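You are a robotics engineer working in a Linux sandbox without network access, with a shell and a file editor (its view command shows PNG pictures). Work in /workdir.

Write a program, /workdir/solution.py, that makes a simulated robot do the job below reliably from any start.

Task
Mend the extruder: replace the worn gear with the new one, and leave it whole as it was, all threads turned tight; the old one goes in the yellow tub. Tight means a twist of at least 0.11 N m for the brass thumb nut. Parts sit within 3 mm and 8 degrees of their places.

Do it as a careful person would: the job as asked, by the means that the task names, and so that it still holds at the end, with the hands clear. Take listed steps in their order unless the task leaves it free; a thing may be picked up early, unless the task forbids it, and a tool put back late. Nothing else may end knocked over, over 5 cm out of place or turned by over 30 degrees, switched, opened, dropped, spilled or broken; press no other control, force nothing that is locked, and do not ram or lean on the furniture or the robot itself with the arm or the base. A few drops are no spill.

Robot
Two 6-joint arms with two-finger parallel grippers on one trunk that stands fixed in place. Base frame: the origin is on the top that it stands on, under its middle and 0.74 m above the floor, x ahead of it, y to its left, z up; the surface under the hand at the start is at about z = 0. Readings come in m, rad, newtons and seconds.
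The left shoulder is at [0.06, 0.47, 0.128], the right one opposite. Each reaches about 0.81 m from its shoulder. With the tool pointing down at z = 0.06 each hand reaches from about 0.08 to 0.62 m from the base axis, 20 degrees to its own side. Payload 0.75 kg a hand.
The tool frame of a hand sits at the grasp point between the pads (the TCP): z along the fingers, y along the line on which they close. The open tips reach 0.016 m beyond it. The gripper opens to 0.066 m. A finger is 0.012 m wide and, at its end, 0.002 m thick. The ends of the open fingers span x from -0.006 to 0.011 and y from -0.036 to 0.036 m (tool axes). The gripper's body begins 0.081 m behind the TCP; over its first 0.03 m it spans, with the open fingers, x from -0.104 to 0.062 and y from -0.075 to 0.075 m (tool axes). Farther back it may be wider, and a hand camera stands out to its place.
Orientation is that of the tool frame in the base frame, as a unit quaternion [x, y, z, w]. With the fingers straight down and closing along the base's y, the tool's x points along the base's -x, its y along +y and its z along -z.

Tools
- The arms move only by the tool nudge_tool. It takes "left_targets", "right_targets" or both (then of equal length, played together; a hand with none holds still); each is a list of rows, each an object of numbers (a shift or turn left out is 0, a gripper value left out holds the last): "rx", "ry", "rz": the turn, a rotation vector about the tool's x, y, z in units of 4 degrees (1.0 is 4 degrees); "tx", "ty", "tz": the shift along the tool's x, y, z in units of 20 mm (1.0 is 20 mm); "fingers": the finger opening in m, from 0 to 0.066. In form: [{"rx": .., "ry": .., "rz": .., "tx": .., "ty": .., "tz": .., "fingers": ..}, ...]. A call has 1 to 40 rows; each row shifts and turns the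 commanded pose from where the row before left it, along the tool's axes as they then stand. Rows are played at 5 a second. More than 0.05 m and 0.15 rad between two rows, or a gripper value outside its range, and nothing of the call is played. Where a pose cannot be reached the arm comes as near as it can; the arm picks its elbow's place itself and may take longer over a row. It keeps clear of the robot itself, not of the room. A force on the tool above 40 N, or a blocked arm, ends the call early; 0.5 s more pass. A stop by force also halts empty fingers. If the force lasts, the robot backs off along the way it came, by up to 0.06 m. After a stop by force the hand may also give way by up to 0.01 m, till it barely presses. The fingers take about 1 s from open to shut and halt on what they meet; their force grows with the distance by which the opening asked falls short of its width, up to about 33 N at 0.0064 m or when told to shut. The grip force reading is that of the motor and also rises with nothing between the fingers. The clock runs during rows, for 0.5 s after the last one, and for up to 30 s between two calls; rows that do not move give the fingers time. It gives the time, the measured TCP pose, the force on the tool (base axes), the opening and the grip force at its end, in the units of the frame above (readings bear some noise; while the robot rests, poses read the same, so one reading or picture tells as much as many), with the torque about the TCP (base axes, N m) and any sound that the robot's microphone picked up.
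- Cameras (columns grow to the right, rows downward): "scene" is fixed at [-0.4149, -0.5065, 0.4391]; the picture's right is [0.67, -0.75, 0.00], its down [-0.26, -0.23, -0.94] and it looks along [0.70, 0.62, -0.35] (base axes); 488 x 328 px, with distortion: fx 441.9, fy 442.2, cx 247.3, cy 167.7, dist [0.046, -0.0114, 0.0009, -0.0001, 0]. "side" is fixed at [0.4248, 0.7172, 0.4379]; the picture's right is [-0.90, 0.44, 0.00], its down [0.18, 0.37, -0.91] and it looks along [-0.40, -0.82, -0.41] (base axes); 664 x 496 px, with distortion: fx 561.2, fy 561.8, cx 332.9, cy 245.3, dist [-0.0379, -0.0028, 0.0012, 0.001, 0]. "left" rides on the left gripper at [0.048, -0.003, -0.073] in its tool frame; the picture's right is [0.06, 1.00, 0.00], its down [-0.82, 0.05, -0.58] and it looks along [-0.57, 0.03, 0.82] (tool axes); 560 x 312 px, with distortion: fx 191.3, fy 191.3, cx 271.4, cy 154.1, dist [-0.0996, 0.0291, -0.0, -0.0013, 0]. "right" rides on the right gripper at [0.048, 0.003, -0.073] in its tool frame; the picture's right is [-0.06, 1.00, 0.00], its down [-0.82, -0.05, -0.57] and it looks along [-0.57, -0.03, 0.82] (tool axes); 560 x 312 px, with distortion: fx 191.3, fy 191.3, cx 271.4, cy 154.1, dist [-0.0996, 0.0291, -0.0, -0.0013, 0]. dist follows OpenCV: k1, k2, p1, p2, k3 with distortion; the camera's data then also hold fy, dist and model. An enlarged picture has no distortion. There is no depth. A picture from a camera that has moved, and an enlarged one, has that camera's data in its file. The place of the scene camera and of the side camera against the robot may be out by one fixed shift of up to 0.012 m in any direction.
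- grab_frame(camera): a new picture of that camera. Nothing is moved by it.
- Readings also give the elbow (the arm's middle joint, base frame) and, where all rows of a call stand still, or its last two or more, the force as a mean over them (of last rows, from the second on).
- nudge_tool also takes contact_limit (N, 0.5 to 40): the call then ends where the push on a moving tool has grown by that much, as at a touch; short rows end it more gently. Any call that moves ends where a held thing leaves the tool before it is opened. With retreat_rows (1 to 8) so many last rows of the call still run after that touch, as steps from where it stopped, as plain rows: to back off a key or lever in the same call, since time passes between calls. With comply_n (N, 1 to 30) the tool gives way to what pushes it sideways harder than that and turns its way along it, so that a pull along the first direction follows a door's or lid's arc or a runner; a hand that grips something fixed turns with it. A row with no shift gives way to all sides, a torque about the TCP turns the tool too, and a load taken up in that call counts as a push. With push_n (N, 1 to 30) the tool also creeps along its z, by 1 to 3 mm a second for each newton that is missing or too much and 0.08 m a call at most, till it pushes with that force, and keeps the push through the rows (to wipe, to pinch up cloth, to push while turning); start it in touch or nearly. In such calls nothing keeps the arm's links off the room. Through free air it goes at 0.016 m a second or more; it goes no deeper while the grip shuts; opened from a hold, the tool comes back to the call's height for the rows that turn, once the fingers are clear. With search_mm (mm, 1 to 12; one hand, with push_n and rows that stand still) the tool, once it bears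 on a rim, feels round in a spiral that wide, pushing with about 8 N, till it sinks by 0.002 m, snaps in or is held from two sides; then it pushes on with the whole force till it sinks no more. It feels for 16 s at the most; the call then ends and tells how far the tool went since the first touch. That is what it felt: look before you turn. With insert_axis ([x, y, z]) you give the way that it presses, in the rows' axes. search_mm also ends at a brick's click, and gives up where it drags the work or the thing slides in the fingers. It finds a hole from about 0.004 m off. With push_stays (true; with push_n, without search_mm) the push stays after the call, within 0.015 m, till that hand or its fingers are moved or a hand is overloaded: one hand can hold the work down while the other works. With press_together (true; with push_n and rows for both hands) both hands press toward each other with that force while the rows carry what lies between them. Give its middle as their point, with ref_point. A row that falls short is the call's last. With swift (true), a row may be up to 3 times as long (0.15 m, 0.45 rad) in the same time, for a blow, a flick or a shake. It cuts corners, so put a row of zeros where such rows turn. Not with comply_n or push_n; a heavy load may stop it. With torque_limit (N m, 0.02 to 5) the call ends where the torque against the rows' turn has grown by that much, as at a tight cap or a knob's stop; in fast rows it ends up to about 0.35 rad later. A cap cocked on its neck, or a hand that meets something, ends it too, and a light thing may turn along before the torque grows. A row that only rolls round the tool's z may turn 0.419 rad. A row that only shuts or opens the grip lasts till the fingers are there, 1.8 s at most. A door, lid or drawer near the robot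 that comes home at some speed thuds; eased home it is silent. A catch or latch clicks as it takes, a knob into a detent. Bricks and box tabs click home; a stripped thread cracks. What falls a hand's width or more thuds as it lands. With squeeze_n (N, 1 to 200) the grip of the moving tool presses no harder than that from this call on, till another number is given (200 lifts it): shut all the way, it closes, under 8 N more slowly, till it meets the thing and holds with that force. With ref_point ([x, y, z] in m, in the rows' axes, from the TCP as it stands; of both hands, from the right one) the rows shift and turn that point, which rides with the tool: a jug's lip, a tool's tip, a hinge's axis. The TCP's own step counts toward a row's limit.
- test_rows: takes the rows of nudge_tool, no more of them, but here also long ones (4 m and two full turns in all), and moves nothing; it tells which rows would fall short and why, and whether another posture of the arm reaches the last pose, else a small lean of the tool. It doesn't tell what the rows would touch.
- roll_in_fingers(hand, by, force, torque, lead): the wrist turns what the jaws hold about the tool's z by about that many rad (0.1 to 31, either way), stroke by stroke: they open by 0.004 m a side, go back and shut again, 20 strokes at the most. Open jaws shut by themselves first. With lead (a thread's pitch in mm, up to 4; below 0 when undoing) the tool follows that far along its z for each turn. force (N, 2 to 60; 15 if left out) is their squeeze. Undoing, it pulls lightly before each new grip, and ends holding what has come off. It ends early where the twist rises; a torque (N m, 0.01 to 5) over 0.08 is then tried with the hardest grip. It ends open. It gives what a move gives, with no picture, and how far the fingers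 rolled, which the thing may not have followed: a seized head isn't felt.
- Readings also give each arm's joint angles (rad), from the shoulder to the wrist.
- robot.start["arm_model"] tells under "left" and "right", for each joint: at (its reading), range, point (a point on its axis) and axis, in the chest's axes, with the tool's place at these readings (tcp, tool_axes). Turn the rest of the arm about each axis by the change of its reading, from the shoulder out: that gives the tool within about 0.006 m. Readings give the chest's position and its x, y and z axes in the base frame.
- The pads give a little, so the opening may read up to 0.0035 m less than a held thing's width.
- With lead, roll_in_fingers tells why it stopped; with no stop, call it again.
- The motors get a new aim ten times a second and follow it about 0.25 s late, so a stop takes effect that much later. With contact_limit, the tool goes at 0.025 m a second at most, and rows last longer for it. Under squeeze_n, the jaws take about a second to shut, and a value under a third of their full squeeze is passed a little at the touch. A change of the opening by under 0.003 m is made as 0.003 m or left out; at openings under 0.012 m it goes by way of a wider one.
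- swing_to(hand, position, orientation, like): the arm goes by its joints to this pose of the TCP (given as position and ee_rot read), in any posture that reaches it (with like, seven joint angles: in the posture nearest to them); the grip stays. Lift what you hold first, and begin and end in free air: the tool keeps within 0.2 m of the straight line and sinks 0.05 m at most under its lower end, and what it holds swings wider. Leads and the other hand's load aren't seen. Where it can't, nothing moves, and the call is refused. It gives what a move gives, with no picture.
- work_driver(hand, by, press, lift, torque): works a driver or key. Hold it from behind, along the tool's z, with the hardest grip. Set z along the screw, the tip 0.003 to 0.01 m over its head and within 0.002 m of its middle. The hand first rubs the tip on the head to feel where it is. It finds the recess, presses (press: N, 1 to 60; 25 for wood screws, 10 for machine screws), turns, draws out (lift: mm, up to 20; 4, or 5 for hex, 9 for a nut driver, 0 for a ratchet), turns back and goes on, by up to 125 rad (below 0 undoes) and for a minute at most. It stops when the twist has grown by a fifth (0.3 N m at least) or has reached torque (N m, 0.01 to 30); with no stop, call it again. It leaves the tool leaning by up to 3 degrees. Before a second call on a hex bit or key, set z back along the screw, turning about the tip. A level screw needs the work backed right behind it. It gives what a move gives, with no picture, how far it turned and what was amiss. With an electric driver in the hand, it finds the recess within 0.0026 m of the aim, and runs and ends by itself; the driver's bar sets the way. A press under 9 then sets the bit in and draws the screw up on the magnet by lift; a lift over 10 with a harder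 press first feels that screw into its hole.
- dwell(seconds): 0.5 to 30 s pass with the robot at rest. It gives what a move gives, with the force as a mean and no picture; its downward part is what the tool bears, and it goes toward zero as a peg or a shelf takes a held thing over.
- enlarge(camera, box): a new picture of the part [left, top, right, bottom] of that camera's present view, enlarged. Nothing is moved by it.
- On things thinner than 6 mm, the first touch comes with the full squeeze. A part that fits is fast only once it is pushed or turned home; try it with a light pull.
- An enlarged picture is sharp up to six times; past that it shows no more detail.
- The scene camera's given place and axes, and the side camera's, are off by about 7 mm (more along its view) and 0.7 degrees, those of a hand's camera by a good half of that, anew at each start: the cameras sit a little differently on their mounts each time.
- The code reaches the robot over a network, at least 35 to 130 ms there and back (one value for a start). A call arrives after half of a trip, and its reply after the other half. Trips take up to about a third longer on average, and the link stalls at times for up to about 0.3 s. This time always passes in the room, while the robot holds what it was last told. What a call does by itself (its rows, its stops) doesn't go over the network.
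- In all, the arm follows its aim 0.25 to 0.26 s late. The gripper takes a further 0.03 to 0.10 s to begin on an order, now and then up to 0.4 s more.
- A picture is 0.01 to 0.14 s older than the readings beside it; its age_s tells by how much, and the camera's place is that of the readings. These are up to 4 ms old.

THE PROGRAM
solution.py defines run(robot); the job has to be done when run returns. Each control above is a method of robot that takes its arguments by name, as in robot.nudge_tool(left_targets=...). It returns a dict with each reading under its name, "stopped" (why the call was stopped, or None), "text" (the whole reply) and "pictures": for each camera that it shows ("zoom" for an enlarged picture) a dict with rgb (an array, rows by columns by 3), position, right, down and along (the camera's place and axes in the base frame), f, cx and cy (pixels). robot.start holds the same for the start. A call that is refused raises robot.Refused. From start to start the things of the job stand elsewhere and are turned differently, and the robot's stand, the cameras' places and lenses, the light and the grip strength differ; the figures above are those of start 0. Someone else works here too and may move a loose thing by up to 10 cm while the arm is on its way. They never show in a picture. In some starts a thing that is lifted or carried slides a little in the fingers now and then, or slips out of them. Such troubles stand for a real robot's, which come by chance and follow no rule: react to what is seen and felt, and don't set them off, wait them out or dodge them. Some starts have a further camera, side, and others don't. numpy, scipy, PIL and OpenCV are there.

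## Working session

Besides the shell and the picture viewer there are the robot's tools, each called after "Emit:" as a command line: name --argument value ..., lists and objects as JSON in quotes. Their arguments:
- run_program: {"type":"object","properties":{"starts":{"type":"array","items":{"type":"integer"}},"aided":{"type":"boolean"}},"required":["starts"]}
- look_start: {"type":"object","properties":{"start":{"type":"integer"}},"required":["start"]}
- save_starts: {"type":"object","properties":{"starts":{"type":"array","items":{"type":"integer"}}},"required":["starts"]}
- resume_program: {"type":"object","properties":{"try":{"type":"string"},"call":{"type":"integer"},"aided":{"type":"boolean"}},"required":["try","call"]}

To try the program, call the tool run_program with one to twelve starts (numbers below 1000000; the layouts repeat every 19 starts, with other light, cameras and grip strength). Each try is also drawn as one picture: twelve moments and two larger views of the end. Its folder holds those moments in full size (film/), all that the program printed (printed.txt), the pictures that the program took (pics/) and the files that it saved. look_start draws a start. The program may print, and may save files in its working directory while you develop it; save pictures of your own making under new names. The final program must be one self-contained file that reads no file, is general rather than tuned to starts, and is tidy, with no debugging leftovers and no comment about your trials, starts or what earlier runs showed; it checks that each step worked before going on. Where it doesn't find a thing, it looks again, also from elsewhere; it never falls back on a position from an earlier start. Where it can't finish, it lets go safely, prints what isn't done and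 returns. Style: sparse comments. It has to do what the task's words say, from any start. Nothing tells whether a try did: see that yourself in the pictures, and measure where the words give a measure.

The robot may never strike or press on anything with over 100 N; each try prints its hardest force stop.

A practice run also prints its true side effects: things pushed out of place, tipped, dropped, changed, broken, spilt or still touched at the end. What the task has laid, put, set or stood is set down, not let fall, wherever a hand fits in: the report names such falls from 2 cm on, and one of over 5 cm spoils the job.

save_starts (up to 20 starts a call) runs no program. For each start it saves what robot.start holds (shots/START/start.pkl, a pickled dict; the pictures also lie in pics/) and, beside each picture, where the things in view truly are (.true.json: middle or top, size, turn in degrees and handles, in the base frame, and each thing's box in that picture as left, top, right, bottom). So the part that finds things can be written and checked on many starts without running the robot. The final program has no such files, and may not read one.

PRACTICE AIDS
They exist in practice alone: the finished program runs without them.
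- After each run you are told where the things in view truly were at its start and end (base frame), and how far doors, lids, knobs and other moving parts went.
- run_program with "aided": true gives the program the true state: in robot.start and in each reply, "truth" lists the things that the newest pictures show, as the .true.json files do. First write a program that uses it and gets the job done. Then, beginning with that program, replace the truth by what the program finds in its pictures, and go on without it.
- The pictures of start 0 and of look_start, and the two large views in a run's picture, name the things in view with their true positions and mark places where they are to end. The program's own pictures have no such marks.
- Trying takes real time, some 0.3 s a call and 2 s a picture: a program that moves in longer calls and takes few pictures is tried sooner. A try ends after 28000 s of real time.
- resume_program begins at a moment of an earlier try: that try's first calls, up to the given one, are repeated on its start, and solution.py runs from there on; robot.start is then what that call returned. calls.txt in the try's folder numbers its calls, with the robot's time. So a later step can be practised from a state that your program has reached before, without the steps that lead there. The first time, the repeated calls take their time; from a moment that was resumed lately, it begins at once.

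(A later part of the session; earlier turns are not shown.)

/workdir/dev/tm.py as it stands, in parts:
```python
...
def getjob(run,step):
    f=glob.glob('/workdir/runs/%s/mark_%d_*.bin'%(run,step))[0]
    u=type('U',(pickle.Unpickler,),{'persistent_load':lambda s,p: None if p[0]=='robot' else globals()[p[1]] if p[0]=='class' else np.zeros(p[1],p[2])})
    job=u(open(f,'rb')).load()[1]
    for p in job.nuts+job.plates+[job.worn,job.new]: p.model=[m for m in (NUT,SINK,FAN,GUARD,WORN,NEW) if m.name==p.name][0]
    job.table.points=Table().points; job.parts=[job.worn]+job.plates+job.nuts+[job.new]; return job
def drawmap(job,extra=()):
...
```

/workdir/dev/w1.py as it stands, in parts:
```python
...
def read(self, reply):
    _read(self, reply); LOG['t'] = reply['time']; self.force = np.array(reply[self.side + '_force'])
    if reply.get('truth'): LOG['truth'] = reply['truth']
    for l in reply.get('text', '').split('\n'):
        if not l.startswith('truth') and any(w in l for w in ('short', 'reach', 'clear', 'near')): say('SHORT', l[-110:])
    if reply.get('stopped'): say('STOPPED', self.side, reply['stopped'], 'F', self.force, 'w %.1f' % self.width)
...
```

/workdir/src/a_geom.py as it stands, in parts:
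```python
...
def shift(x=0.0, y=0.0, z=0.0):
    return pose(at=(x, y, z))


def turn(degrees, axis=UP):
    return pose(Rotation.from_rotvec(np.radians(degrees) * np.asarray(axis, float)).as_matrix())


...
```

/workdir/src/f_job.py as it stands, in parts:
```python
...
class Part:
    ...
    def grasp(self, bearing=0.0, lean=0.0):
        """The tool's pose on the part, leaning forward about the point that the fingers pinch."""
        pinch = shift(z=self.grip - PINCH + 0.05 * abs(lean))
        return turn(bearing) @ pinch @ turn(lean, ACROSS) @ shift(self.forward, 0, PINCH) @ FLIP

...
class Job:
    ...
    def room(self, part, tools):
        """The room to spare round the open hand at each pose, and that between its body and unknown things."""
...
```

View /workdir/runs/034_start99/film.png

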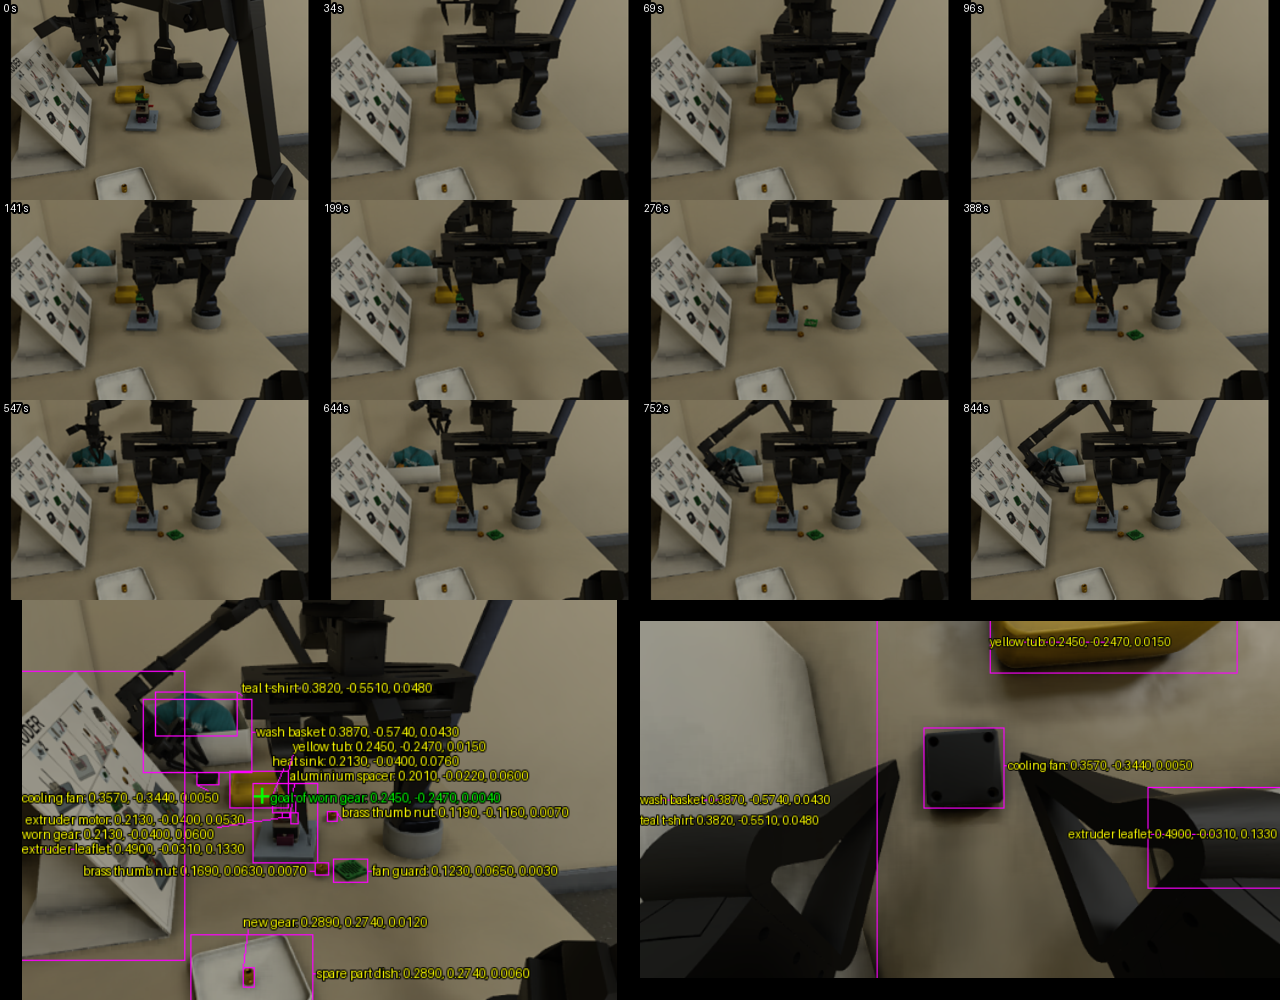

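```bash
cd /workdir && cat dev/tb.py | head -40; ls runs/034_start99 | grep -i mark; head -60 runs/034_start99/printed.txt | cut -c1-150; cat dev/util.py | head -40
```

```text
import json,glob
exec(''.join(open(f).read() for f in sorted(glob.glob('/workdir/src/*.py'))))
from PIL import Image
out=[]
for cam in ('scene','side'):
    j=json.load(open(f'start0/pics/000_{cam}.json')); rgb=np.array(Image.open(f'start0/pics/000_{cam}.png').convert('RGB'))
    j['rgb']=rgb; v=View(j); k=3 if cam=='scene' else 2.2
    im=cv2.resize(rgb,None,fx=k,fy=k,interpolation=cv2.INTER_CUBIC)
    for p,q in (([0.3183, 0.1531, 0.2387],[0.003, 1.0, 0.009, -0.007]),([0.3342, -0.1086, 0.2387],[-0.005, 1.0, -0.009, -0.006])):
        t=pose(Rotation.from_quat(q).as_matrix(),1000*np.array(p))
        for pts,c in zip(hand_points(66),((255,0,0),(0,255,0))):
            for u in v.project(apply(inv(v.pose)@t,pts)): cv2.circle(im,tuple(((u+.5)*k).round().astype(int)),2,c,-1)
    out.append(im)
Image.fromarray(np.vstack([out[0][:600,400:1400],out[1][:600,200:1200]])).save('pics/m.png')
mark_0_2.bin
mark_1_51.bin
mark_2_104.bin
mark_3_157.bin
mark_4_229.bin
   2 c2   survey
  15 c11   find L extruder (220.0 0.0 0.0 y-0.0 t0.0) 210 (24, 15, 4, 90)
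  17 c14    p004 extruder ok sh 0.85 n 261 (230.8 -40.2 -3.3 y78.4 t2.3) d [ 2.39 -3.48 -3.33 -2.25 -0.2  -1.64]
  23 c16   p005 extruder ok sh 0.90 n 301 (207.0 -38.6 4.1 y78.3 t0.6) d [-0.41  4.19  4.02 -0.17 -0.69  0.17]
  26 c19   p006 extruder ok sh 0.92 n 311 (204.0 -44.2 0.6 y76.8 t0.6) d [-0.93  1.04 -0.02  0.6   0.59 -0.07]
  28 c21   p007 extruder ok sh 0.88 n 263 (206.0 -44.9 0.3 y76.5 t0.3) d [-0.6  -1.    0.11 -0.56 -0.13 -0.18]
  37 c30   find R extruder (205.6 -44.8 0.2 y76.5 t0.2) 110 (24, 15, 4, 90)
  40 c33    p013 extruder ok sh 0.88 n 289 (227.4 -54.0 -10.3 y77.4 t2.4) d [  8.14   2.75 -10.57  -1.99   1.4    0.87]
  43 c35   p014 extruder ok sh 0.78 n 234 (210.1 -38.5 0.9 y78.1 t0.6) d [1.37 2.21 0.75 0.62 0.22 0.34]
  46 c38   p015 extruder ok sh 0.81 n 245 (215.6 -38.1 -1.6 y78.7 t0.9) d [ 0.62 -4.46 -1.76 -1.26 -0.19 -0.31]
  49 c40   p016 extruder ok sh 0.91 n 298 (212.1 -38.3 1.4 y77.9 t0.2) d [ 0.25  2.09  2.76  0.55 -0.03 -0.03]
  53 c44   find_tray dish
  53 c44    find L dish (220.0 250.0 0.0 y-0.0 t0.0) 200
  54 c47     p020 dish ok sh 1.00 n 52 (283.7 271.5 4.9 y9.7 t1.0) d [-1.52  4.85  4.85 -0.99  0.06 -0.34]
  54 c47   find_tray yellow tub
  55 c48    find R yellow tub (220.0 -250.0 0.0 y-0.0 t0.0) 200
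  56 c51     p022 yellow tub ok sh 1.00 n 96 (237.3 -247.1 1.5 y-4.6 t0.9) d [ 0.27 -0.15  1.53 -0.86 -0.04 -4.65]
  56 c51  unscrew R thumb nut
  63 c54   p023 extruder ok sh 0.86 n 265 (205.8 -45.5 1.7 y78.0 t0.1) d [-0.61 -0.3   0.6   0.01  0.17  0.13]
  66 c56   p024 extruder ok sh 0.90 n 258 (205.5 -45.9 1.5 y78.0 t0.9) d [-1.22  0.19  0.42  0.04  0.79  0.02]
  67 c58   p025 extruder ok sh 0.88 n 220 (205.3 -45.5 0.4 y77.8 t1.0) d [-0.54  0.32 -0.66  0.18  0.23 -0.26]
  69 c59   settle 1 True [ 0.74  0.41  1.26 -0.09 -0.22  0.06] sag [ -1. -13. -12.   1.   2.  -2.] fr [ 3.  8. 11.  4.  3.  6.] q [ 1.27  0.45  1.32 -
  69 c59   grip R thumb nut (194.2 -25.3 98.1 y77.9 t0.8)
  70 c60    -> True w 18.6 F [-1.3 -4.6  0.4] held (0.4 0.0 20.0 y-169.4 t179.4)
  74 c61   roll -165 twist 0.160 w 18.6
  78 c62   roll 164 twist -0.101 w 37.7
  78 c63   p026 extruder ok sh 0.91 n 217 (205.5 -45.2 0.4 y78.4 t0.7) d [-0.24  0.11  0.06 -0.05 -0.1   0.53]
  79 c64   settle 1 True [-0.48  0.21  0.21  0.06 -0.06  0.17] sag [ -0. -13. -13.   0.   2.  -2.] fr [ 3.  8. 11.  4.  3.  5.] q [ 1.27  0.44  1.33 -
  79 c64   grip R thumb nut (193.9 -25.6 98.8 y78.5 t0.6)
  81 c65    -> True w 18.8 F [-1.2 -1.6  0.5] held (0.4 0.0 20.1 y-169.9 t179.9)
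  84 c66   roll -165 twist 0.091 w 18.8
  88 c67   roll 164 twist -0.087 w 37.8
  88 c68   p027 extruder ok sh 0.92 n 241 (205.9 -43.9 0.7 y78.4 t0.4) d [ 0.98 -0.15  0.4  -0.05 -0.23 -0.06]
  91 c70   settle 2 True [-0.28  0.15 -0.21  0.07  0.12  0.08] sag [ -1. -12. -15.   1.   4.  -2.] fr [ 3.  9. 11.  4.  3.  4.] q [ 1.27  0.43  1.33 -
  91 c70   grip R thumb nut (194.1 -24.8 99.8 y78.4 t0.4)
  93 c71    -> True w 18.3 F [ -3.6 -13.2   0.9] held (1.3 0.0 20.3 y-169.8 t179.6)
  96 c72   roll -165 twist 0.100 w 18.3
 101 c73   roll 164 twist -0.084 w 38.4
 101 c74   p028 extruder ok sh 0.91 n 239 (206.1 -43.7 0.5 y78.6 t0.3) d [ 0.04 -0.06 -0.13 -0.1  -0.06  0.16]
 104 c76   settle 2 True [-0.09  0.56  1.06  0.    0.09  0.01] sag [  0. -12. -16.   0.   5.  -1.] fr [ 4.  9. 11.  3.  3.  6.] q [ 1.27  0.43  1.34 -
 104 c76   grip R thumb nut (193.9 -24.7 100.2 y78.6 t0.3)
 105 c77    -> True w 18.6 F [-1.7 -6.2  0.2] held (1.3 0.0 19.6 y-169.5 t179.7)
 109 c78   roll -165 twist 0.098 w 18.6
 113 c79   roll 164 twist -0.073 w 37.7
 113 c80   p029 extruder ok sh 0.92 n 240 (206.0 -44.3 0.6 y78.6 t0.4) d [-0.79 -0.02  0.19  0.02  0.14  0.05]
 114 c81   settle 1 True [-0.4   0.62 -0.51  0.04  0.14 -0.08] sag [  0. -12. -16.   0.   6.  -0.] fr [ 5.  9. 10.  3.  3.  7.] q [ 1.27  0.43  1.33 -
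 114 c81   grip R thumb nut (193.9 -25.2 101.0 y78.6 t0.4)
 116 c82    -> True w 18.8 F [-0.9 -2.8  0.7] held (0.9 0.0 20.2 y-169.5 t179.7)
 119 c83   roll -166 twist 0.125 w 18.8
 124 c84   roll 164 twist -0.092 w 37.8
 124 c85   p030 extruder ok sh 0.91 n 236 (205.9 -43.6 0.6 y78.8 t0.4) d [ 0.48  0.15  0.07 -0.1   0.04  0.21]
 125 c86   settle 1 True [ 0.25 -0.73 -0.17 -0.02  0.02 -0.15] sag [  0. -11. -16.   0.   6.  -0.] fr [ 4.  9. 10.  3.  3.  7.] q [ 1.27  0.44  1.33 -
 125 c86   grip R thumb nut (193.6 -24.5 101.6 y78.9 t0.4)
 126 c87    -> True w 18.6 F [-0.7 -6.7  0.2] held (1.4 0.0 20.6 y-169.7 t179.5)
 130 c88   roll -165 twist 0.098 w 18.6
 134 c89   roll 164 twist -0.093 w 37.7
 134 c90   p031 extruder ok sh 0.89 n 232 (205.6 -43.4 0.5 y78.8 t0.3) d [-0.05  0.29  0.    0.08 -0.09 -0.02]
 136 c91   settle 1 True [-0.62  0.37  0.29 -0.17 -0.15 -0.06] sag [  0. -11. -17.   1.   6.  -0.] fr [ 4.  9. 10.  4.  3.  7.] q [ 1.27  0.43  1.33 -
 136 c91   grip R thumb nut (193.4 -24.6 102.3 y78.8 t0.3)
 137 c92    -> True w 18.6 F [ -3.5 -13.4   0.2] held (2.3 0.0 19.8 y-169.5 t179.3)
import pickle,glob,os,sys
for _f in sorted(glob.glob('/workdir/src/*.py')):
    if os.path.basename(_f)[0] in os.environ.get('PARTS','abcdefghijklmnopqrstuvw'): exec(compile(open(_f).read(),_f,'exec'))
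np.set_printoptions(precision=2,suppress=True,linewidth=200)
def load(f):
    p=pickle.load(open(f,'rb')); v=View(p); v.extra=p.get('extra'); return v
def grid(ims,cols):
    ims=list(ims)
    while len(ims)%cols: ims.append(ims[0]*0)
    return np.vstack([np.hstack(ims[i:i+cols]) for i in range(0,len(ims),cols)])
def bgr(v,s=1,g=0.75):
    im=cv2.resize(v.rgb[...,::-1],None,fx=s,fy=s,interpolation=cv2.INTER_CUBIC); return (255*(im/255.)**g).astype(np.uint8)
def dots(im,us,s,col,r=18):
    for u in us: cv2.circle(im,tuple(((u+.5)*s*16-8).astype(int)),r,col,-1,cv2.LINE_AA,4)
    return im
def draw(v,t,E,s=1.5,boxes=(),mask=None,im=None,txt=None):
    im=bgr(v,s) if im is None else im
    E=E[visible(v,t,E,boxes,mask)]
    if len(E):
        n,tg,w=find_edges(v,t,E,3); u=v.project(apply(t,E[:,:3])); g=(w>0)&(np.abs(((tg-u)*n).sum(1))<1.5)
        dots(im,u[g],s,(255,255,0)); dots(im,u[~g],s,(0,0,255))
    if txt: cv2.putText(im,txt,(4,14),0,0.5,(0,255,255))
    return im
def ortho(v,T,z,half,res=0.1,c=(0,0),st=None):
    n=int(round(2*half/res)); x=-half+np.arange(n)*res; X,Y=np.meshgrid(x+c[0],-x+c[1]); m=v.project(apply(T,np.stack([X,Y,X*0+z],-1))).astype(np.float32)
    im=cv2.remap(v.rgb[...,::-1],m[...,0],m[...,1],cv2.INTER_CUBIC); im=(255*(im/255.)**0.65).astype(np.uint8)
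    st=st or (5 if half>12 else 2)
    for g in range(-100,101,st):
        for ax in (0,1):
            i=int(round((g-c[0]+half)/res)) if ax==0 else int(round((half-g+c[1])/res))
            if 0<=i<len(x):
                sl=(slice(None,None,4),i) if ax==0 else (i,slice(None,None,4)); im[sl]=(255,255,0)
                cv2.putText(im,str(g),(i+1,10) if ax==0 else (0,i-2),0,0.35,(0,255,255))
    return im
def bundle(groups,Ts,model,par,free,boxes=(),rngs=(8,6,4,3,3),prior=None,T0=None,quiet=False,pprior=0.3):
    """groups[i]: list of (view,arg,mask) sharing pose Ts[i]; model(par,arg)->edges"""
    par=dict(par); nv=len(groups); nf=len(free); T0=list(Ts) if T0 is None else T0; Ts=list(Ts)
    for rng in rngs:
        M=[]
        for i,g in enumerate(groups):
```

```bash
cd /workdir && cat dev/tm.py; cat dev/cap.py; cat dev/tg.py | head -30
```

```text
exec(open('/workdir/dev/util.py').read())
exec(open('/workdir/dev/rec.py').read())
def getjob(run,step):
    f=glob.glob('/workdir/runs/%s/mark_%d_*.bin'%(run,step))[0]
    u=type('U',(pickle.Unpickler,),{'persistent_load':lambda s,p: None if p[0]=='robot' else globals()[p[1]] if p[0]=='class' else np.zeros(p[1],p[2])})
    job=u(open(f,'rb')).load()[1]
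    for p in job.nuts+job.plates+[job.worn,job.new]: p.model=[m for m in (NUT,SINK,FAN,GUARD,WORN,NEW) if m.name==p.name][0]
    job.table.points=Table().points; job.parts=[job.worn]+job.plates+job.nuts+[job.new]; return job
def drawmap(job,extra=()):
    T=job.table; im=np.zeros(T.SHAPE+(3,),np.uint8); im[T.bare]=(170,170,170); im[T.low&~T.bare]=(160,80,0); im[T.tall()]=(0,0,120)
    s=3; im=cv2.resize(im,None,fx=s,fy=s,interpolation=0); px=lambda p:tuple(((np.array(p[:2])-T.CORNER)/T.CELL*s+s/2).astype(int)[::-1].tolist())
    def sq(t,h,c): cv2.polylines(im,[np.array([px(p) for p in apply(t,[(h[0],h[1],0),(h[0],-h[1],0),(-h[0],-h[1],0),(-h[0],h[1],0)])])],True,c,1)
    sq(job.stand,(65,50),(255,255,0)); sq(job.tub,(60,60),(0,255,255)); sq(job.dish,(60,60),(255,255,255))
    for a in job.arms:
        for r in (170,548): cv2.circle(im,px(a.chain.points[0]),int(r/T.CELL*s),(0,160,0),1)
    for p in job.nuts+job.plates+[job.worn,job.new]:
        if p.place is not None: sq(p.place,(p.model.half,)*2,(255,0,255))
    if job.relay is not None: cv2.circle(im,px(job.relay[:3,3]),int(32/5*s),(0,128,255),1)
    for t in extra: sq(t,(21,21),(0,255,0))
    return im[::-1,::-1].copy()
if __name__=='__main__':
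    cv2.imwrite('/workdir/pics/m.png',grid([drawmap(getjob(*(a.split(':')[0],int(a.split(':')[1])))) for a in sys.argv[1:]],2))
__name__='cap'
exec(open('/workdir/dev/tm.py').read().split("if __name__")[0])
seen=set(); ims=[]
for run in sorted(glob.glob('/workdir/runs/02[134]_*'))[::-1]:
    if int(run.split('start')[1])%19 in seen: continue
    seen.add(int(run.split('start')[1])%19)
    run=os.path.basename(run); job=getjob(run,1); arm=job.nearest(job.stand); out=[]; t0=time.time()
    for a in job.arms: a.chain.limits[4,0]=0.25
    for p in job.parts: p.faces=[p.model]; p.failed=[]
    if job.relay is not None: job.relay=None; job.relay=job.spot_for(job.new,job.arms)
    gs=[]
    try:
        for p in job.nuts+job.plates[::-1]:
            job.mounted.remove(p); t=job.spot_for(p,[arm]); f,b=job.room(p,[t@p.grasp()]); p.place=t@turn(job.facing(arm,job.stand)-yaw_of(job.stand))
            out.append('%d/%d/%d/%d'%(apart(t,job.stand),f[0],b[0],wrap(yaw_of(t)-arm.heading_to(t[:3,3]))))
            a,g=job.grasp_for(p,arm); gs.append('%s%d/%d'%('' if a is arm else '!',wrap(yaw_of(p.place@g@FLIP)-yaw_of(t)),tilt_of(g@FLIP)))
    except Trouble as e: out.append(str(e))
    a,g=job.grasp_for(job.new,arm); gs.append('%s%d/%d'%(a.side[0],wrap(yaw_of(job.new.place@g@FLIP)-a.heading_to(job.new.place[:3,3])),tilt_of(g@FLIP)))
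    t1=time.time(); ex=[]
    for a in job.arms:
        try: t=job.spot_for(job.plates[0],[a],(41,-49)); ex.append(t); gs.append('T%s%d/%d'%(a.side[0],apart(t,job.stand),wrap(yaw_of(t)-a.heading_to(t[:3,3]))))
        except Trouble: gs.append('T-')
    print(run[9:],arm.side[0],' '.join(out),'|',' '.join(gs),'%.0f %.0fs'%(t1-t0,time.time()-t1),flush=True)
    ims.append(drawmap(job,ex))
cv2.imwrite('/workdir/pics/m.png',grid(ims[:4],2))
__name__='cap'
exec(open('/workdir/dev/tm.py').read().split("if __name__")[0])
job=getjob('029_start8',5); part=job.plates[0]; job.mounted.remove(part); part.place=shift(115,-202,0)
arm=job.arms[1]; ex=[]
for a in job.arms:
    try: t=job.spot_for(part,[a],(41,-49)); ex.append(t); print(a.side,t[:2,3],yaw_of(t)-a.heading_to(t[:3,3]))
    except Trouble as e: print(a.side,e)
table=job.table
taken = ~table.bare & table.low | table.box(job.dish, 62) | table.box(job.tub, 62)
points = table.points[::3, ::3].reshape(-1, 3)
points = points[(table.gaps(taken | table.tall(), points) > part.model.half + 8)& (gaps_to(job.solids(part), points) > 1.3 * part.model.half + 5)]
spots = [(shift(*p) @ turn(arm.heading_to(p) + aside), aside) for p in points if arm.works_at(shift(*p)) for aside in range(-150, 151, 30)]
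grasps=[part.grasp(0,l) for l in (0,41,-49)]
near, far = np.min([job.room(part, [t @ g for t, _ in spots]) for g in grasps], axis=0)
for i in np.flatnonzero((near>-3)&(far>-40))[::3][:60]:
    print(spots[i][0][:2,3],spots[i][1],'%.0f %.0f'%(near[i],far[i]),[int(job.gets_at(arm,spots[i][0]@g)) for g in grasps],end=' | ')
cv2.imwrite('/workdir/pics/m.png',drawmap(job,ex))
```

```bash
cd /workdir && cat > dev/tb2.py <<'EOF'
__name__='cap'
exec(open('/workdir/dev/tm.py').read().split("if __name__")[0])
ims=[]
for run,t in (('034_start99',shift(355,-345)@turn(-6.4)),('034_start98',shift(535,-330)@turn(-74.3))):
    job=getjob(run,4); im=drawmap(job,[t]); ims.append(im)
    p=job.plates[1]
    for lean in (41,-49): print(run,lean,job.room(p,[t@p.grasp(0,lean)]))
top=np.hstack(ims)
pics=[cv2.resize(cv2.imread('/workdir/runs/034_start99/p%03d.jpg'%n),(720,401)) for n in (17,18)]
cv2.imwrite('/workdir/pics/m.png',np.vstack([top,np.hstack(pics)]))
EOF
python3 dev/tb2.py
```

```text
034_start99 41 (array([4.31]), array([13.], dtype=float32))
034_start99 -49 (array([3.73]), array([28.], dtype=float32))
034_start98 41 (array([4.31]), array([8.], dtype=float32))
034_start98 -49 (array([3.73]), array([3.], dtype=float32))
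```

View /workdir/pics/m.png

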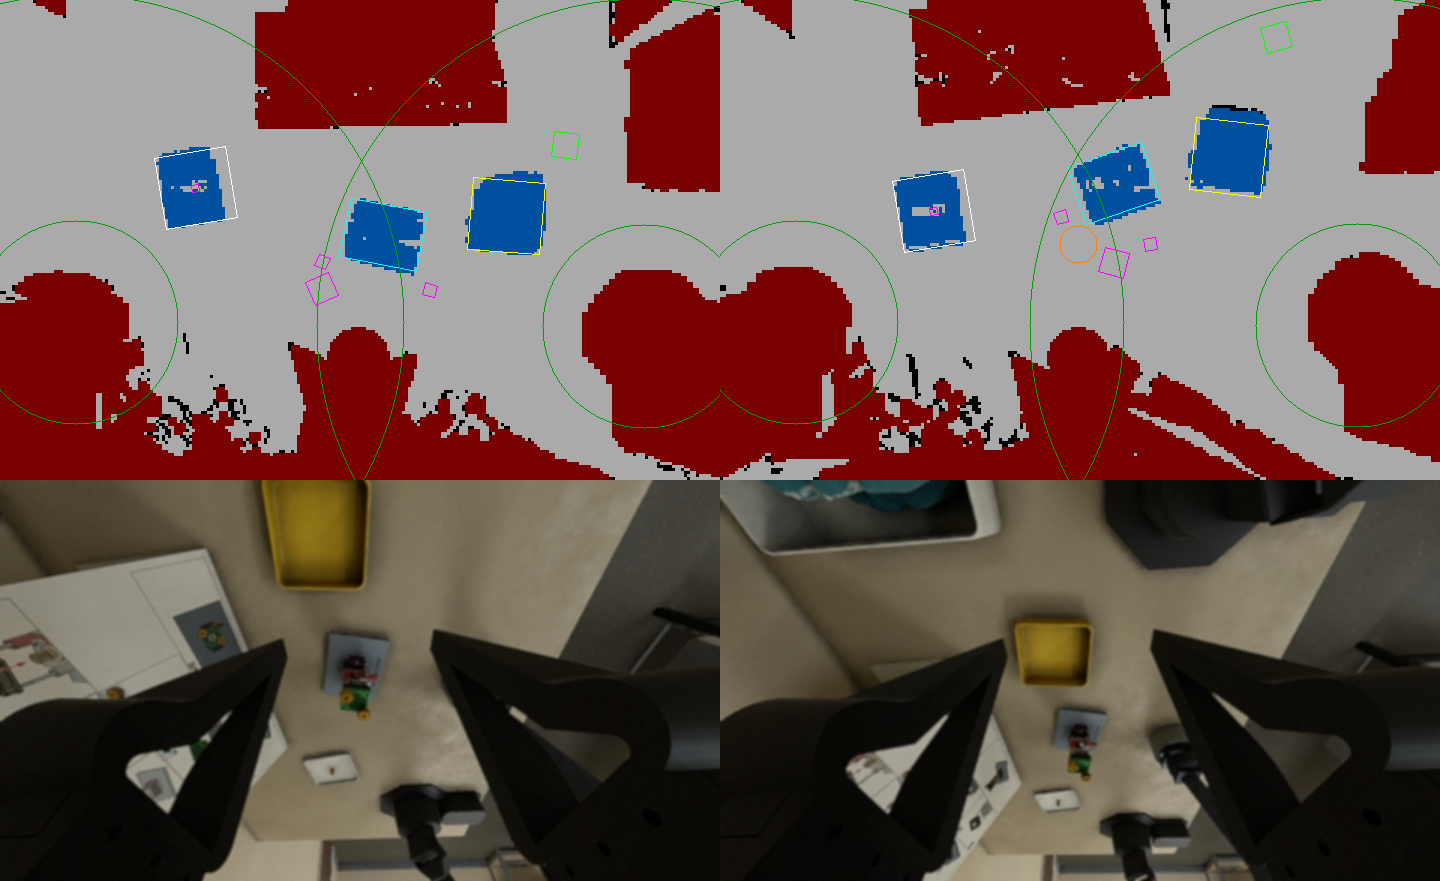

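```bash
cd /workdir && grep -n "inj 70" -A62 runs/034_start102/printed.txt | cut -c1-190 | head -70
```

```text
136: 304 c191 TROUBLE inj 70
137- 304 c191 recover L guard
138- 308 c196  p048 examine (301.1 17.7 5.0 y80.0 t0.0) True 0.89 (302.5 12.9 -1.8 y80.3 t3.9)
139- 308 c196 DROP guard p47-48 true [14. 79.  3.] t0 found [17. 80.  1.] t4
140- 308 c196 grasp_for guard L
141- 308 c196  -> right aside 107 lean -15 room [ 4.29 18.  ]
142- 308 c196 pick_up R guard (0.0 0.5 18.9 y-90.0 t165.0)
143- 327 c201  p049 guard FAIL sh 0.43 n 69 (298.5 15.2 2.1 y-104.0 t5.5) d [-1.89 -4.27  3.87  3.87 -3.42 -4.14]
144- 327 c201  TROUBLE the guard can't be picked up
145- 327 c201 recover R guard
146- 334 c208  p051 examine (300.5 10.9 5.0 y80.0 t0.0) True 0.99 (299.3 15.7 0.7 y76.6 t0.4)
147- 334 c208 DROP guard p50-51 true [14. 79.  3.] t0 found [14. 78.  3.] t0
148- 334 c208 grasp_for guard L
149- 334 c208  -> left aside 49 lean -0 room [-8.45  3.  ]
150- 334 c208 pick_up L guard (0.0 3.0 17.8 y90.0 t180.0)
151- 355 c214  p052 guard ok sh 0.90 n 146 (300.7 16.2 0.8 y-100.9 t0.1) d [-0.77  1.28  0.03 -0.34  0.13  2.46]
152- 357 c216  p053 guard FAIL sh 0.49 n 80 (301.7 15.9 0.2 y-100.4 t4.6) d [ 0.05  1.03 -0.59 -4.66  0.49  0.44]
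153- 357 c216  TROUBLE the guard can't be picked up
154- 357 c216 recover L guard
155- 362 c221  p055 examine (302.7 18.2 5.0 y80.0 t0.0) True 0.89 (305.6 10.7 -9.3 y79.8 t7.3)
156- 362 c221 DROP guard p54-55 true [14. 79.  3.] t0 found [15. 81.  3.] t1
157- 362 c221 grasp_for guard L
158- 362 c221  -> right aside 106 lean -15 room [ 4.96 13.  ]
159- 362 c221 pick_up R guard (0.0 0.5 18.9 y-90.0 t165.0)
160- 382 c226  p056 guard FAIL sh 0.43 n 69 (298.4 14.8 2.1 y-103.5 t5.8) d [ 1.29 -4.26  1.79  4.85 -0.61 -3.01]
161- 382 c226  TROUBLE the guard can't be picked up
162- 382 c226 recover R guard
163- 388 c232  p058 examine (300.9 13.3 5.0 y80.0 t0.0) True 0.99 (300.4 15.3 0.7 y76.7 t0.6)
164- 388 c232 DROP guard p57-58 true [14. 79.  3.] t0 found [14. 79.  3.] t1
165- 388 c232 grasp_for guard L
166- 388 c232  -> left aside -41 lean -30 room [-9.99 28.  ]
167- 388 c232 pick_up L guard (-3.9 0.0 19.1 y-0.0 t150.0)
168- 408 c237  p059 guard ok sh 1.00 n 162 (300.4 16.7 0.7 y-100.9 t0.3) d [-1.37 -0.27  0.01 -0.93 -0.02  2.43]
169- 410 c239  p060 guard ok sh 1.00 n 162 (300.1 16.5 0.3 y-100.8 t0.4) d [ 0.25 -0.29 -0.43  0.02 -0.25  0.14]
170- 412 c241  settle 2 True [-0.31  0.39 -0.17  0.04 -0.11 -0.51] sag [  1. -18.  -1.   2.  -2.  -4.] fr [ 2.  9. 10.  7.  2.  5.] q [ 0.93  0.46  1.71  0.69  0.72 -1.2 ]
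171- 416 c244  descend 3 [ 1.55  2.35 -1.18]
172- 416 c244  grip L guard (300.1 16.5 0.3 y-100.8 t0.4)
173- 417 c245   -> True w 41.4 F [ 1.4 -2.2  0.3] held (4.1 0.0 19.4 y0.5 t150.0)
174- 419 c247  p061 guard ok sh 0.80 n 114 (303.0 17.6 24.8 y-100.5 t1.4) d [ 0.38  0.12 -0.33 -0.46  0.58  0.15]
175- 419 c247 spot_for guard [L]
176- 419 c247  -> (160.0 135.0 0.0 y-133.4 t0.0)
177- 419 c247 set_down L (160.0 135.0 0.0 y-133.4 t0.0)
178- 426 c250  p062 guard ok sh 0.84 n 118 (158.6 135.2 134.4 y-134.0 t0.6) d [-0.07 -0.03  0.06 -0.13 -0.17 -0.1 ]
179- 431 c252    at (-127.2 -36.9 1.2 y-55.2 t0.3) F [-0.3  0.  13.5]
180- 431 c252  release L
181- 432 c253   -> in stand (-126.9 -36.9 1.3 y-55.5 t0.5) F [-0.9  1.  -1.7]
182- 432 c253  lower (160.0 135.0 0.0 y-134.0 t0.0) -> (159.8 131.6 1.1 y-134.4 t0.7) true [-127.  -36.    3.] t0
183- 434 c255  p063 guard ok sh 1.00 n 162 (159.9 132.4 0.9 y-133.8 t0.3) d [-0.46 -0.27 -0.11 -0.18 -0.18  0.31]
184- 434 c255 grasp_for guard L
185- 434 c255  -> left aside -60 lean -0 room [13.59 28.  ]
186- 434 c255 pick_up L guard (3.0 0.0 17.8 y-0.0 t180.0)
187- 441 c260  p064 guard ok sh 0.90 n 146 (160.3 131.8 1.6 y-133.8 t0.4) d [ 0.1   0.73  0.69 -0.38  0.11 -0.03]
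188- 443 c262  p065 guard ok sh 0.96 n 155 (160.0 131.6 1.2 y-133.9 t0.2) d [ 0.35 -0.13 -0.38 -0.17 -0.19 -0.05]
189- 445 c263  settle 1 True [ 0.13 -0.14 -0.17  0.2  -0.19 -0.07] sag [  2. -14.  -7.   3.   2.  -3.] fr [ 4.  9. 10.  4.  3.  9.] q [ 1.29  0.19  2.04  0.07  0.93 -1.  ]
190- 448 c266  descend 3 [-1.24 -0.48  0.27]
191- 448 c266  grip L guard (160.0 131.6 1.2 y-133.9 t0.0)
192- 450 c267   -> True w 41.6 F [-0.5  0.   0.4] held (4.5 0.0 17.2 y-0.4 t179.6)
193- 452 c269  p066 guard ok sh 0.93 n 134 (159.6 131.3 28.2 y-134.1 t0.5) d [ 0.58  0.01 -0.2   0.54 -0.39 -0.05]
194- 452 c269 spot_for guard [L]
195- 452 c269  -> (325.0 0.0 0.0 y-60.6 t0.0)
196- 452 c269 set_down L (325.0 0.0 0.0 y-60.6 t0.0)
197- 459 c272  p067 guard ok sh 0.99 n 143 (323.5 1.8 130.0 y-60.5 t0.7) d [-0.13  0.02 -0.03 -0.37  0.17 -0.1 ]
198- 464 c274    at (34.9 97.1 -1.0 y18.4 t0.4) F [-1.1  1.2  7. ]
--
389:                                                                                                                                                                                          
390-DROP guard p47-48 true [14. 79. 3.] t0 found [17. 80. 1.] t4
391-TROUBLE the guard can't be picked up
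392-DROP guard p50-51 true [14. 79. 3.] t0 found [14. 78. 3.] t0
393-TROUBLE the guard can't be picked up
394-DROP guard p54-55 true [14. 79. 3.] t0 found [15. 81. 3.] t1
```

```bash
cd /workdir && grep -n "p197-224" -B2 -A200 runs/034_start100/printed.txt | grep -v "examine.*False" | cut -c1-200 | head -75; cat src/b_vision.py | sed -n 150,263p
```

```text
468-1241 c609  p224 examine (310.6 -94.6 5.0 y-0.0 t0.0) True 0.91 (316.1 -92.4 10.2 y-0.3 t42.3)
469:1241 c609 DROP fan p197-224 true [22. 75. 13.] t21 found [21. 75. 13.] t42
470-1241 c609 grasp_for fan R
471-1241 c609  -> right aside 123 lean -15 room [-12.93  -2.  ]
472-1241 c609 pick_up R fan (-0.0 -0.5 19.6 y90.0 t165.0)
473-1252 c614  p225 fan FAIL sh 0.63 n 63 (317.0 -94.2 6.5 y92.7 t37.2) d [-1.61  1.89 -3.42  5.59  3.97  1.47]
474-1252 c614  TROUBLE the fan can't be picked up
475-1252 c614 recover R fan
488-1355 c641  p243 examine (318.1 -94.4 5.0 y-0.0 t0.0) True 0.84 (317.6 -93.2 6.8 y-2.8 t39.6)
489-1355 c641 DROP fan p226-243 true [22. 75. 13.] t21 found [22. 76.  9.] t40
490-1355 c641 grasp_for fan R
491-1355 c641  -> right aside 35 lean -15 room [-17. -12.]
492-1355 c641 pick_up R fan (-0.5 0.0 19.6 y-0.0 t165.0)
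493-1368 c645  p244 fan ok sh 0.93 n 77 (315.0 -91.5 6.7 y88.9 t24.4) d [ 1.62  2.08  1.73 14.99 -5.75 -0.96]
494-1370 c647  p245 fan FAIL sh 0.37 n 37 (311.7 -90.6 5.0 y88.6 t21.7) d [ 0.85  3.7  -0.21  2.97 -2.52 -0.42]
495-1370 c647  TROUBLE the fan can't be picked up
496-1370 c647 recover R fan
509-1472 c673  p263 examine (317.0 -93.5 5.0 y-0.0 t0.0) True 0.87 (317.4 -92.7 5.9 y-2.9 t40.4)
510-1472 c673 DROP fan p246-263 true [22. 75. 13.] t22 found [21. 76.  8.] t40
511-1472 c673 grasp_for fan R
512-1472 c673  -> right aside 35 lean 15 room [-19.01 -12.  ]
513-1472 c673 pick_up R fan (6.3 0.0 18.0 y-0.0 t165.0)
514-1485 c676  STOPPED right stopped in row 8 (right hand): the force on the tool passed its limit at 48 N (the readings are from after the stop); the commanded pose is now the measured one F [-0.3  1
515-1486 c677  TROUBLE the right hand has met something
516-1486 c677 recover R fan
530-1601 c704  p282 examine (307.4 -94.7 5.0 y80.0 t0.0) True 0.85 (316.5 -92.8 8.9 y90.7 t38.7)
531-1601 c704 DROP fan p264-282 true [22. 75. 13.] t22 found [21. 75. 12.] t39
532-1601 c704 grasp_for fan R
533-1601 c704  -> right aside 121 lean -15 room [-11.38 -12.  ]
534-1601 c704 pick_up R fan (-0.0 -0.5 19.6 y90.0 t165.0)
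535-1613 c709  p283 fan FAIL sh 0.62 n 62 (315.7 -94.6 7.1 y95.3 t43.5) d [-1.67  1.73 -1.02 -4.02  4.45  2.91]
536-1613 c709  TROUBLE the fan can't be picked up
537-1613 c709 recover R fan
551-1728 c737  p302 examine (318.5 -94.8 5.0 y-0.0 t0.0) True 0.81 (317.9 -93.0 6.5 y-2.6 t39.6)
552-1728 c737 DROP fan p284-302 true [22. 75. 13.] t22 found [21. 77.  9.] t40
553-1728 c737 grasp_for fan R
554-1728 c737  -> left aside -24 lean -0 room [-17. -12.]
555-1728 c737 pick_up L fan (-3.0 0.0 18.5 y180.0 t180.0)
556-1747 c743  p303 fan FAIL 
557-1747 c743  TROUBLE the fan can't be picked up
558-1747 c743 recover L fan
589-1954 c799  p344 examine (307.9 -95.0 5.0 y-0.0 t0.0) True 0.83 (316.9 -93.6 7.2 y-2.7 t39.3)
590-1954 c799 DROP fan p304-344 true [22. 75. 13.] t22 found [22. 76. 10.] t39
591-1954 c799 grasp_for fan R
592-1954 c799  -> right aside -59 lean 15 room [ -8.68 -47.  ]
593-1954 c799 pick_up R fan (-0.0 -6.3 18.0 y-90.0 t165.0)
594-1964 c803  p345 fan ok sh 1.00 n 47 (315.2 -93.2 7.0 y89.7 t23.5) d [ 0.36  1.54  0.92 15.47 -4.35 -0.01]
595-1966 c805  p346 fan ok sh 0.80 n 78 (314.3 -93.3 8.6 y89.3 t22.4) d [-0.17  0.15  1.84  1.09 -0.64 -0.4 ]
596-1969 c807  settle 2 True [ 0.45 -0.52  1.14 -0.06 -0.03 -0.14] sag [  1. -13. -10.  -1.  -1.  -1.] fr [ 3.  8. 10.  6.  2.  5.] q [ 1.04  0.41  1.66 -0.15  0.98  1.11]
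597-1972 c810  descend 3 [-0.27  0.26 -0.65]
598-1972 c810  grip R fan (314.3 -93.3 8.6 y89.3 t22.4)
599-1974 c811   -> True w 41.4 F [ 0.2 -0.6 -0.2] held (2.1 0.0 19.6 y-89.7 t165.0)
600-1976 c813  p347 fan ok sh 0.91 n 74 (314.0 -93.6 33.7 y89.2 t21.1) d [-0.18  0.5   0.02  1.1   0.6  -0.05]
601-1976 c813 spot_for fan [R]
602-1976 c813  -> (115.0 -195.0 0.0 y79.2 t0.0)
603-1976 c813 set_down R (115.0 -195.0 0.0 y79.2 t0.0)
604-1984 c816  p348 fan ok sh 1.00 n 82 (115.7 -197.4 132.4 y169.0 t0.7) d [ 0.1  -0.08 -0.13 -0.13 -0.68  0.11]
605-1988 c818    at (-160.8 97.3 -0.1 y90.9 t0.2) F [ 2.2  0.9 16.3]
606-1988 c818  release R
607-1990 c819   -> in stand (-159.8 96.4 -0.2 y90.9 t0.5) F [-0.1 -2.3 -1.8]
608-1990 c819  lower (115.0 -195.0 0.0 y169.0 t0.0) -> (117.4 -193.3 1.2 y169.3 t0.5) true [161. -97.   5.] t0
609-1991 c821  p349 fan ok sh 1.00 n 100 (116.3 -194.3 1.3 y169.2 t0.4) d [-0.12  0.23 -0.02  0.27 -0.24  0.02]
610-1991 c821 grasp_for fan R
611-1991 c821  -> right aside 90 lean -0 room [ 4.44 17.98]
612-1991 c821 pick_up R fan (3.0 0.0 18.5 y-0.0 t180.0)
613-2000 c827  p350 fan ok sh 0.84 n 84 (116.2 -194.1 1.8 y169.3 t0.2) d [ 0.2  -0.21  0.5   0.14  0.07  0.01]
614-2002 c829  p351 fan ok sh 0.90 n 90 (116.1 -194.1 1.8 y169.3 t0.1) d [ 0.02  0.04 -0.02  0.05  0.   -0.01]
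615-2004 c831  settle 2 True [-0.17  0.9  -1.09  0.21 -0.11  0.04] sag [ 2. -9. -9. -1. -2.  1.] fr [ 5.  9. 10.  5.  3.  4.] q [ 1.39 -0.01  2.3  -0.02  0.83 -1.58]
616-2006 c832  descend 1 [1.19 0.86 0.23]
617-2006 c832  grip R fan (116.1 -194.1 1.8 y169.3 t0.0)
618-2008 c833   -> True w 41.4 F [0.6 4.9 0.3] held (1.0 0.0 18.2 y0.5 t179.4)
619-2009 c835  p352 fan ok sh 1.00 n 82 (116.3 -194.5 32.6 y169.5 t0.3) d [-0.13 -0.15  0.03 -0.02 -0.21  0.15]
620-2009 c835 put_on R fan
621-2009 c835  TURN fan 0 aside 12
622-2016 c838  p353 extruder ok sh 0.86 n 156 (243.9 -56.0 0.7 y78.5 t0.1) d [ 0.13  0.07  0.72 -0.13  0.01  0.1 ]
    base = view.project(apply(t, points))
    slope = np.stack([((view.project(apply(t, points + 0.01 * e)) - base) * normal).sum(1) / 0.01
                      for e in np.eye(3)], 1)
    return base, np.c_[slope, np.cross(points, slope)]


class Fit:
    """Fits a model's pose in the camera to (view, edges, mask) sets that share that camera.

    The prior gives the spread of the guess, in mm and degrees about the model's origin;
    rough is how far a knurled outline departs from the model's."""

    def __init__(self, sets, guess, reaches, prior, boxes=(), rough=0.0, start=None):
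        t = guess if start is None else start
        slack = rough * sets[0][0].f / guess[2, 3]
        stiffness = np.diag(1 / np.r_[prior[:3], np.radians(prior[3:])] ** 2)
        self.pose, self.share, self.count = guess, 0.0, 0
        for reach in reaches:
            found = []
            for view, edges, mask in sets:
                edges = edges[visible(view, t, edges, boxes, mask)]
                if len(edges):
                    found.append((view, edges, *find_edges(view, t, edges, reach + round(slack))))
            if not found:
                return
            for step in range(4):
                scale = max(0.7, reach / 2 * 0.7 ** step) + 2 * slack
                matrix = stiffness * scale ** 2
                vector = -matrix @ to_vec(inv(guess) @ t)
                good = []
                for view, edges, normal, target, weight in found:
                    pixels, jacobian = pixel_jacobian(view, t, edges[:, :3], normal)
                    miss = ((target - pixels) * normal).sum(1)
                    w = weight / (1 + (miss / scale) ** 2) ** 2
                    matrix += jacobian.T @ (jacobian * w[:, None])
                    vector += jacobian.T @ (w * miss)
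                    good.append((weight > 0) & (np.abs(miss) < 1.5 + slack))
                t = t @ from_vec(np.linalg.solve(matrix, vector))
        good = np.concatenate(good)
        self.pose, self.share, self.count = t, good.mean(), good.sum()


def grid_of(*axes):
    return np.stack(np.meshgrid(*axes, indexing="ij"), -1).reshape(-1, len(axes))


def spread(half, step):
    return np.arange(-half, half + step / 2, step)


def edge_scores(view, t, edges, shifts, gap, mask):
    """How well the edges lie on the picture under each of the shifts (model axes), from 0 to 1."""
    scores = []
    for some in np.array_split(shifts, len(shifts) // 2000 + 1):
        points = edges[None, :, :3] + some[:, None]
        inner = view.project(apply(t, points - gap * edges[:, 6:9]))
        outer = view.project(apply(t, points + gap * edges[:, 6:9]))
        a, b = view.sample(inner), view.sample(outer)
        score = np.clip(4 * contrast(a, b, edges[:, 9:12]) / ((a.max(2) + b.max(2)) / 2 + 20), -0.4, 1)
        due = faces(edges, inv(t)[:3, 3] - points)
        seen = due & view.inside(inner) & view.inside(outer)
        if mask is not None:
            middle = ((inner + outer) / 2).astype(np.float32)
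            seen &= cv2.remap(mask, middle[..., 0], middle[..., 1], cv2.INTER_NEAREST) == 0
        scores.append((score * seen).sum(1) / np.maximum(due.sum(1), 1))
    return np.concatenate(scores)


def search(view, guess, edges, radius, step, yaws, count=1):
    """The likeliest poses within the radius of the guess, as (score, pose), the best first."""
    edges = edges[::len(edges) // 160 + 1]
    spacing = max(25, np.abs(edges[:, :2]).max())
    shifts = grid_of(spread(radius, step), spread(radius, step), [0])
    t = inv(view.pose) @ guess
    scores = np.array([edge_scores(view, t, moved(edges, turn(yaw)), shifts, 0.75 * step, view.mask) for yaw in yaws])
    best, found = scores.max(0), []
    for _ in range(count):
        i = best.argmax()
        found.append((best[i], guess @ shift(*shifts[i]) @ turn(yaws[scores[:, i].argmax()])))
        best[np.linalg.norm(shifts - shifts[i], axis=1) < spacing] = -1
    return found


def fit_near(view, model, guess, doubt, hiding=()):
    """The share of the model's edges that the picture shows, and the pose near the guess that gives it.

    The doubt is that of the guess: across, up, tilt and yaw. Hiding lists boxes in the room that stand before it."""
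    across, up, tilt, yaw = doubt
    boxes = model.boxes + [(inv(guess) @ t, low, high) for t, low, high in hiding]
    outline = model.outline[~behind(model.outline[:, :3], (inv(guess) @ view.pose)[:3, 3], boxes)]
    if len(outline) < 10:
        return 0.0, guess
    step = np.clip(across / 8, 0.75, model.step)
    yaws = spread(min(yaw, model.period / 2), 4) if model.period and yaw >= 4 else [0]
    t = inv(view.pose) @ search(view, guess, outline, across, step, yaws)[0][1]
    prior = (across, across, up, tilt, tilt, yaw if model.period else 0.01)
    reach = np.clip((step + 0.3 * up + 0.01 * tilt * model.height) * view.f / t[2, 3], 5, 16)
    fit = Fit([(view, model.outline, view.mask)], t, np.round(np.geomspace(reach, 4, 4)), prior, boxes, model.rough)
    fit = Fit([(view, model.edges, view.mask)], t, (4, 3, 3), prior, boxes, model.rough, fit.pose)
    return fit.share * (fit.count > model.least), view.pose @ fit.pose


def match(view, model, guess, doubt, hiding=(), heights=(0,)):
    """The model's pose in the picture, or None; the guess is tried at each of the heights above it."""
    fits = [fit_near(view, model, shift(z=z) @ guess, doubt, hiding) for z in heights]
    share, seen = fits[np.argmax([share - 0.012 * abs(z) for (share, _), z in zip(fits, heights)])]
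    return seen if share > 0.65 else None


def is_plain(view, model, t):
    """Whether the middle of the model's top is all of one tone in the picture."""
    points = apply(inv(view.pose) @ t, grid_of(spread(12, 1), spread(12, 1), [model.height]))
    tones = view.sample(view.project(points)[None]).sum(-1)
    return np.ptp(np.percentile(tones, (5, 95))) < 0.3 * np.median(view.smooth.sum(-1))
```

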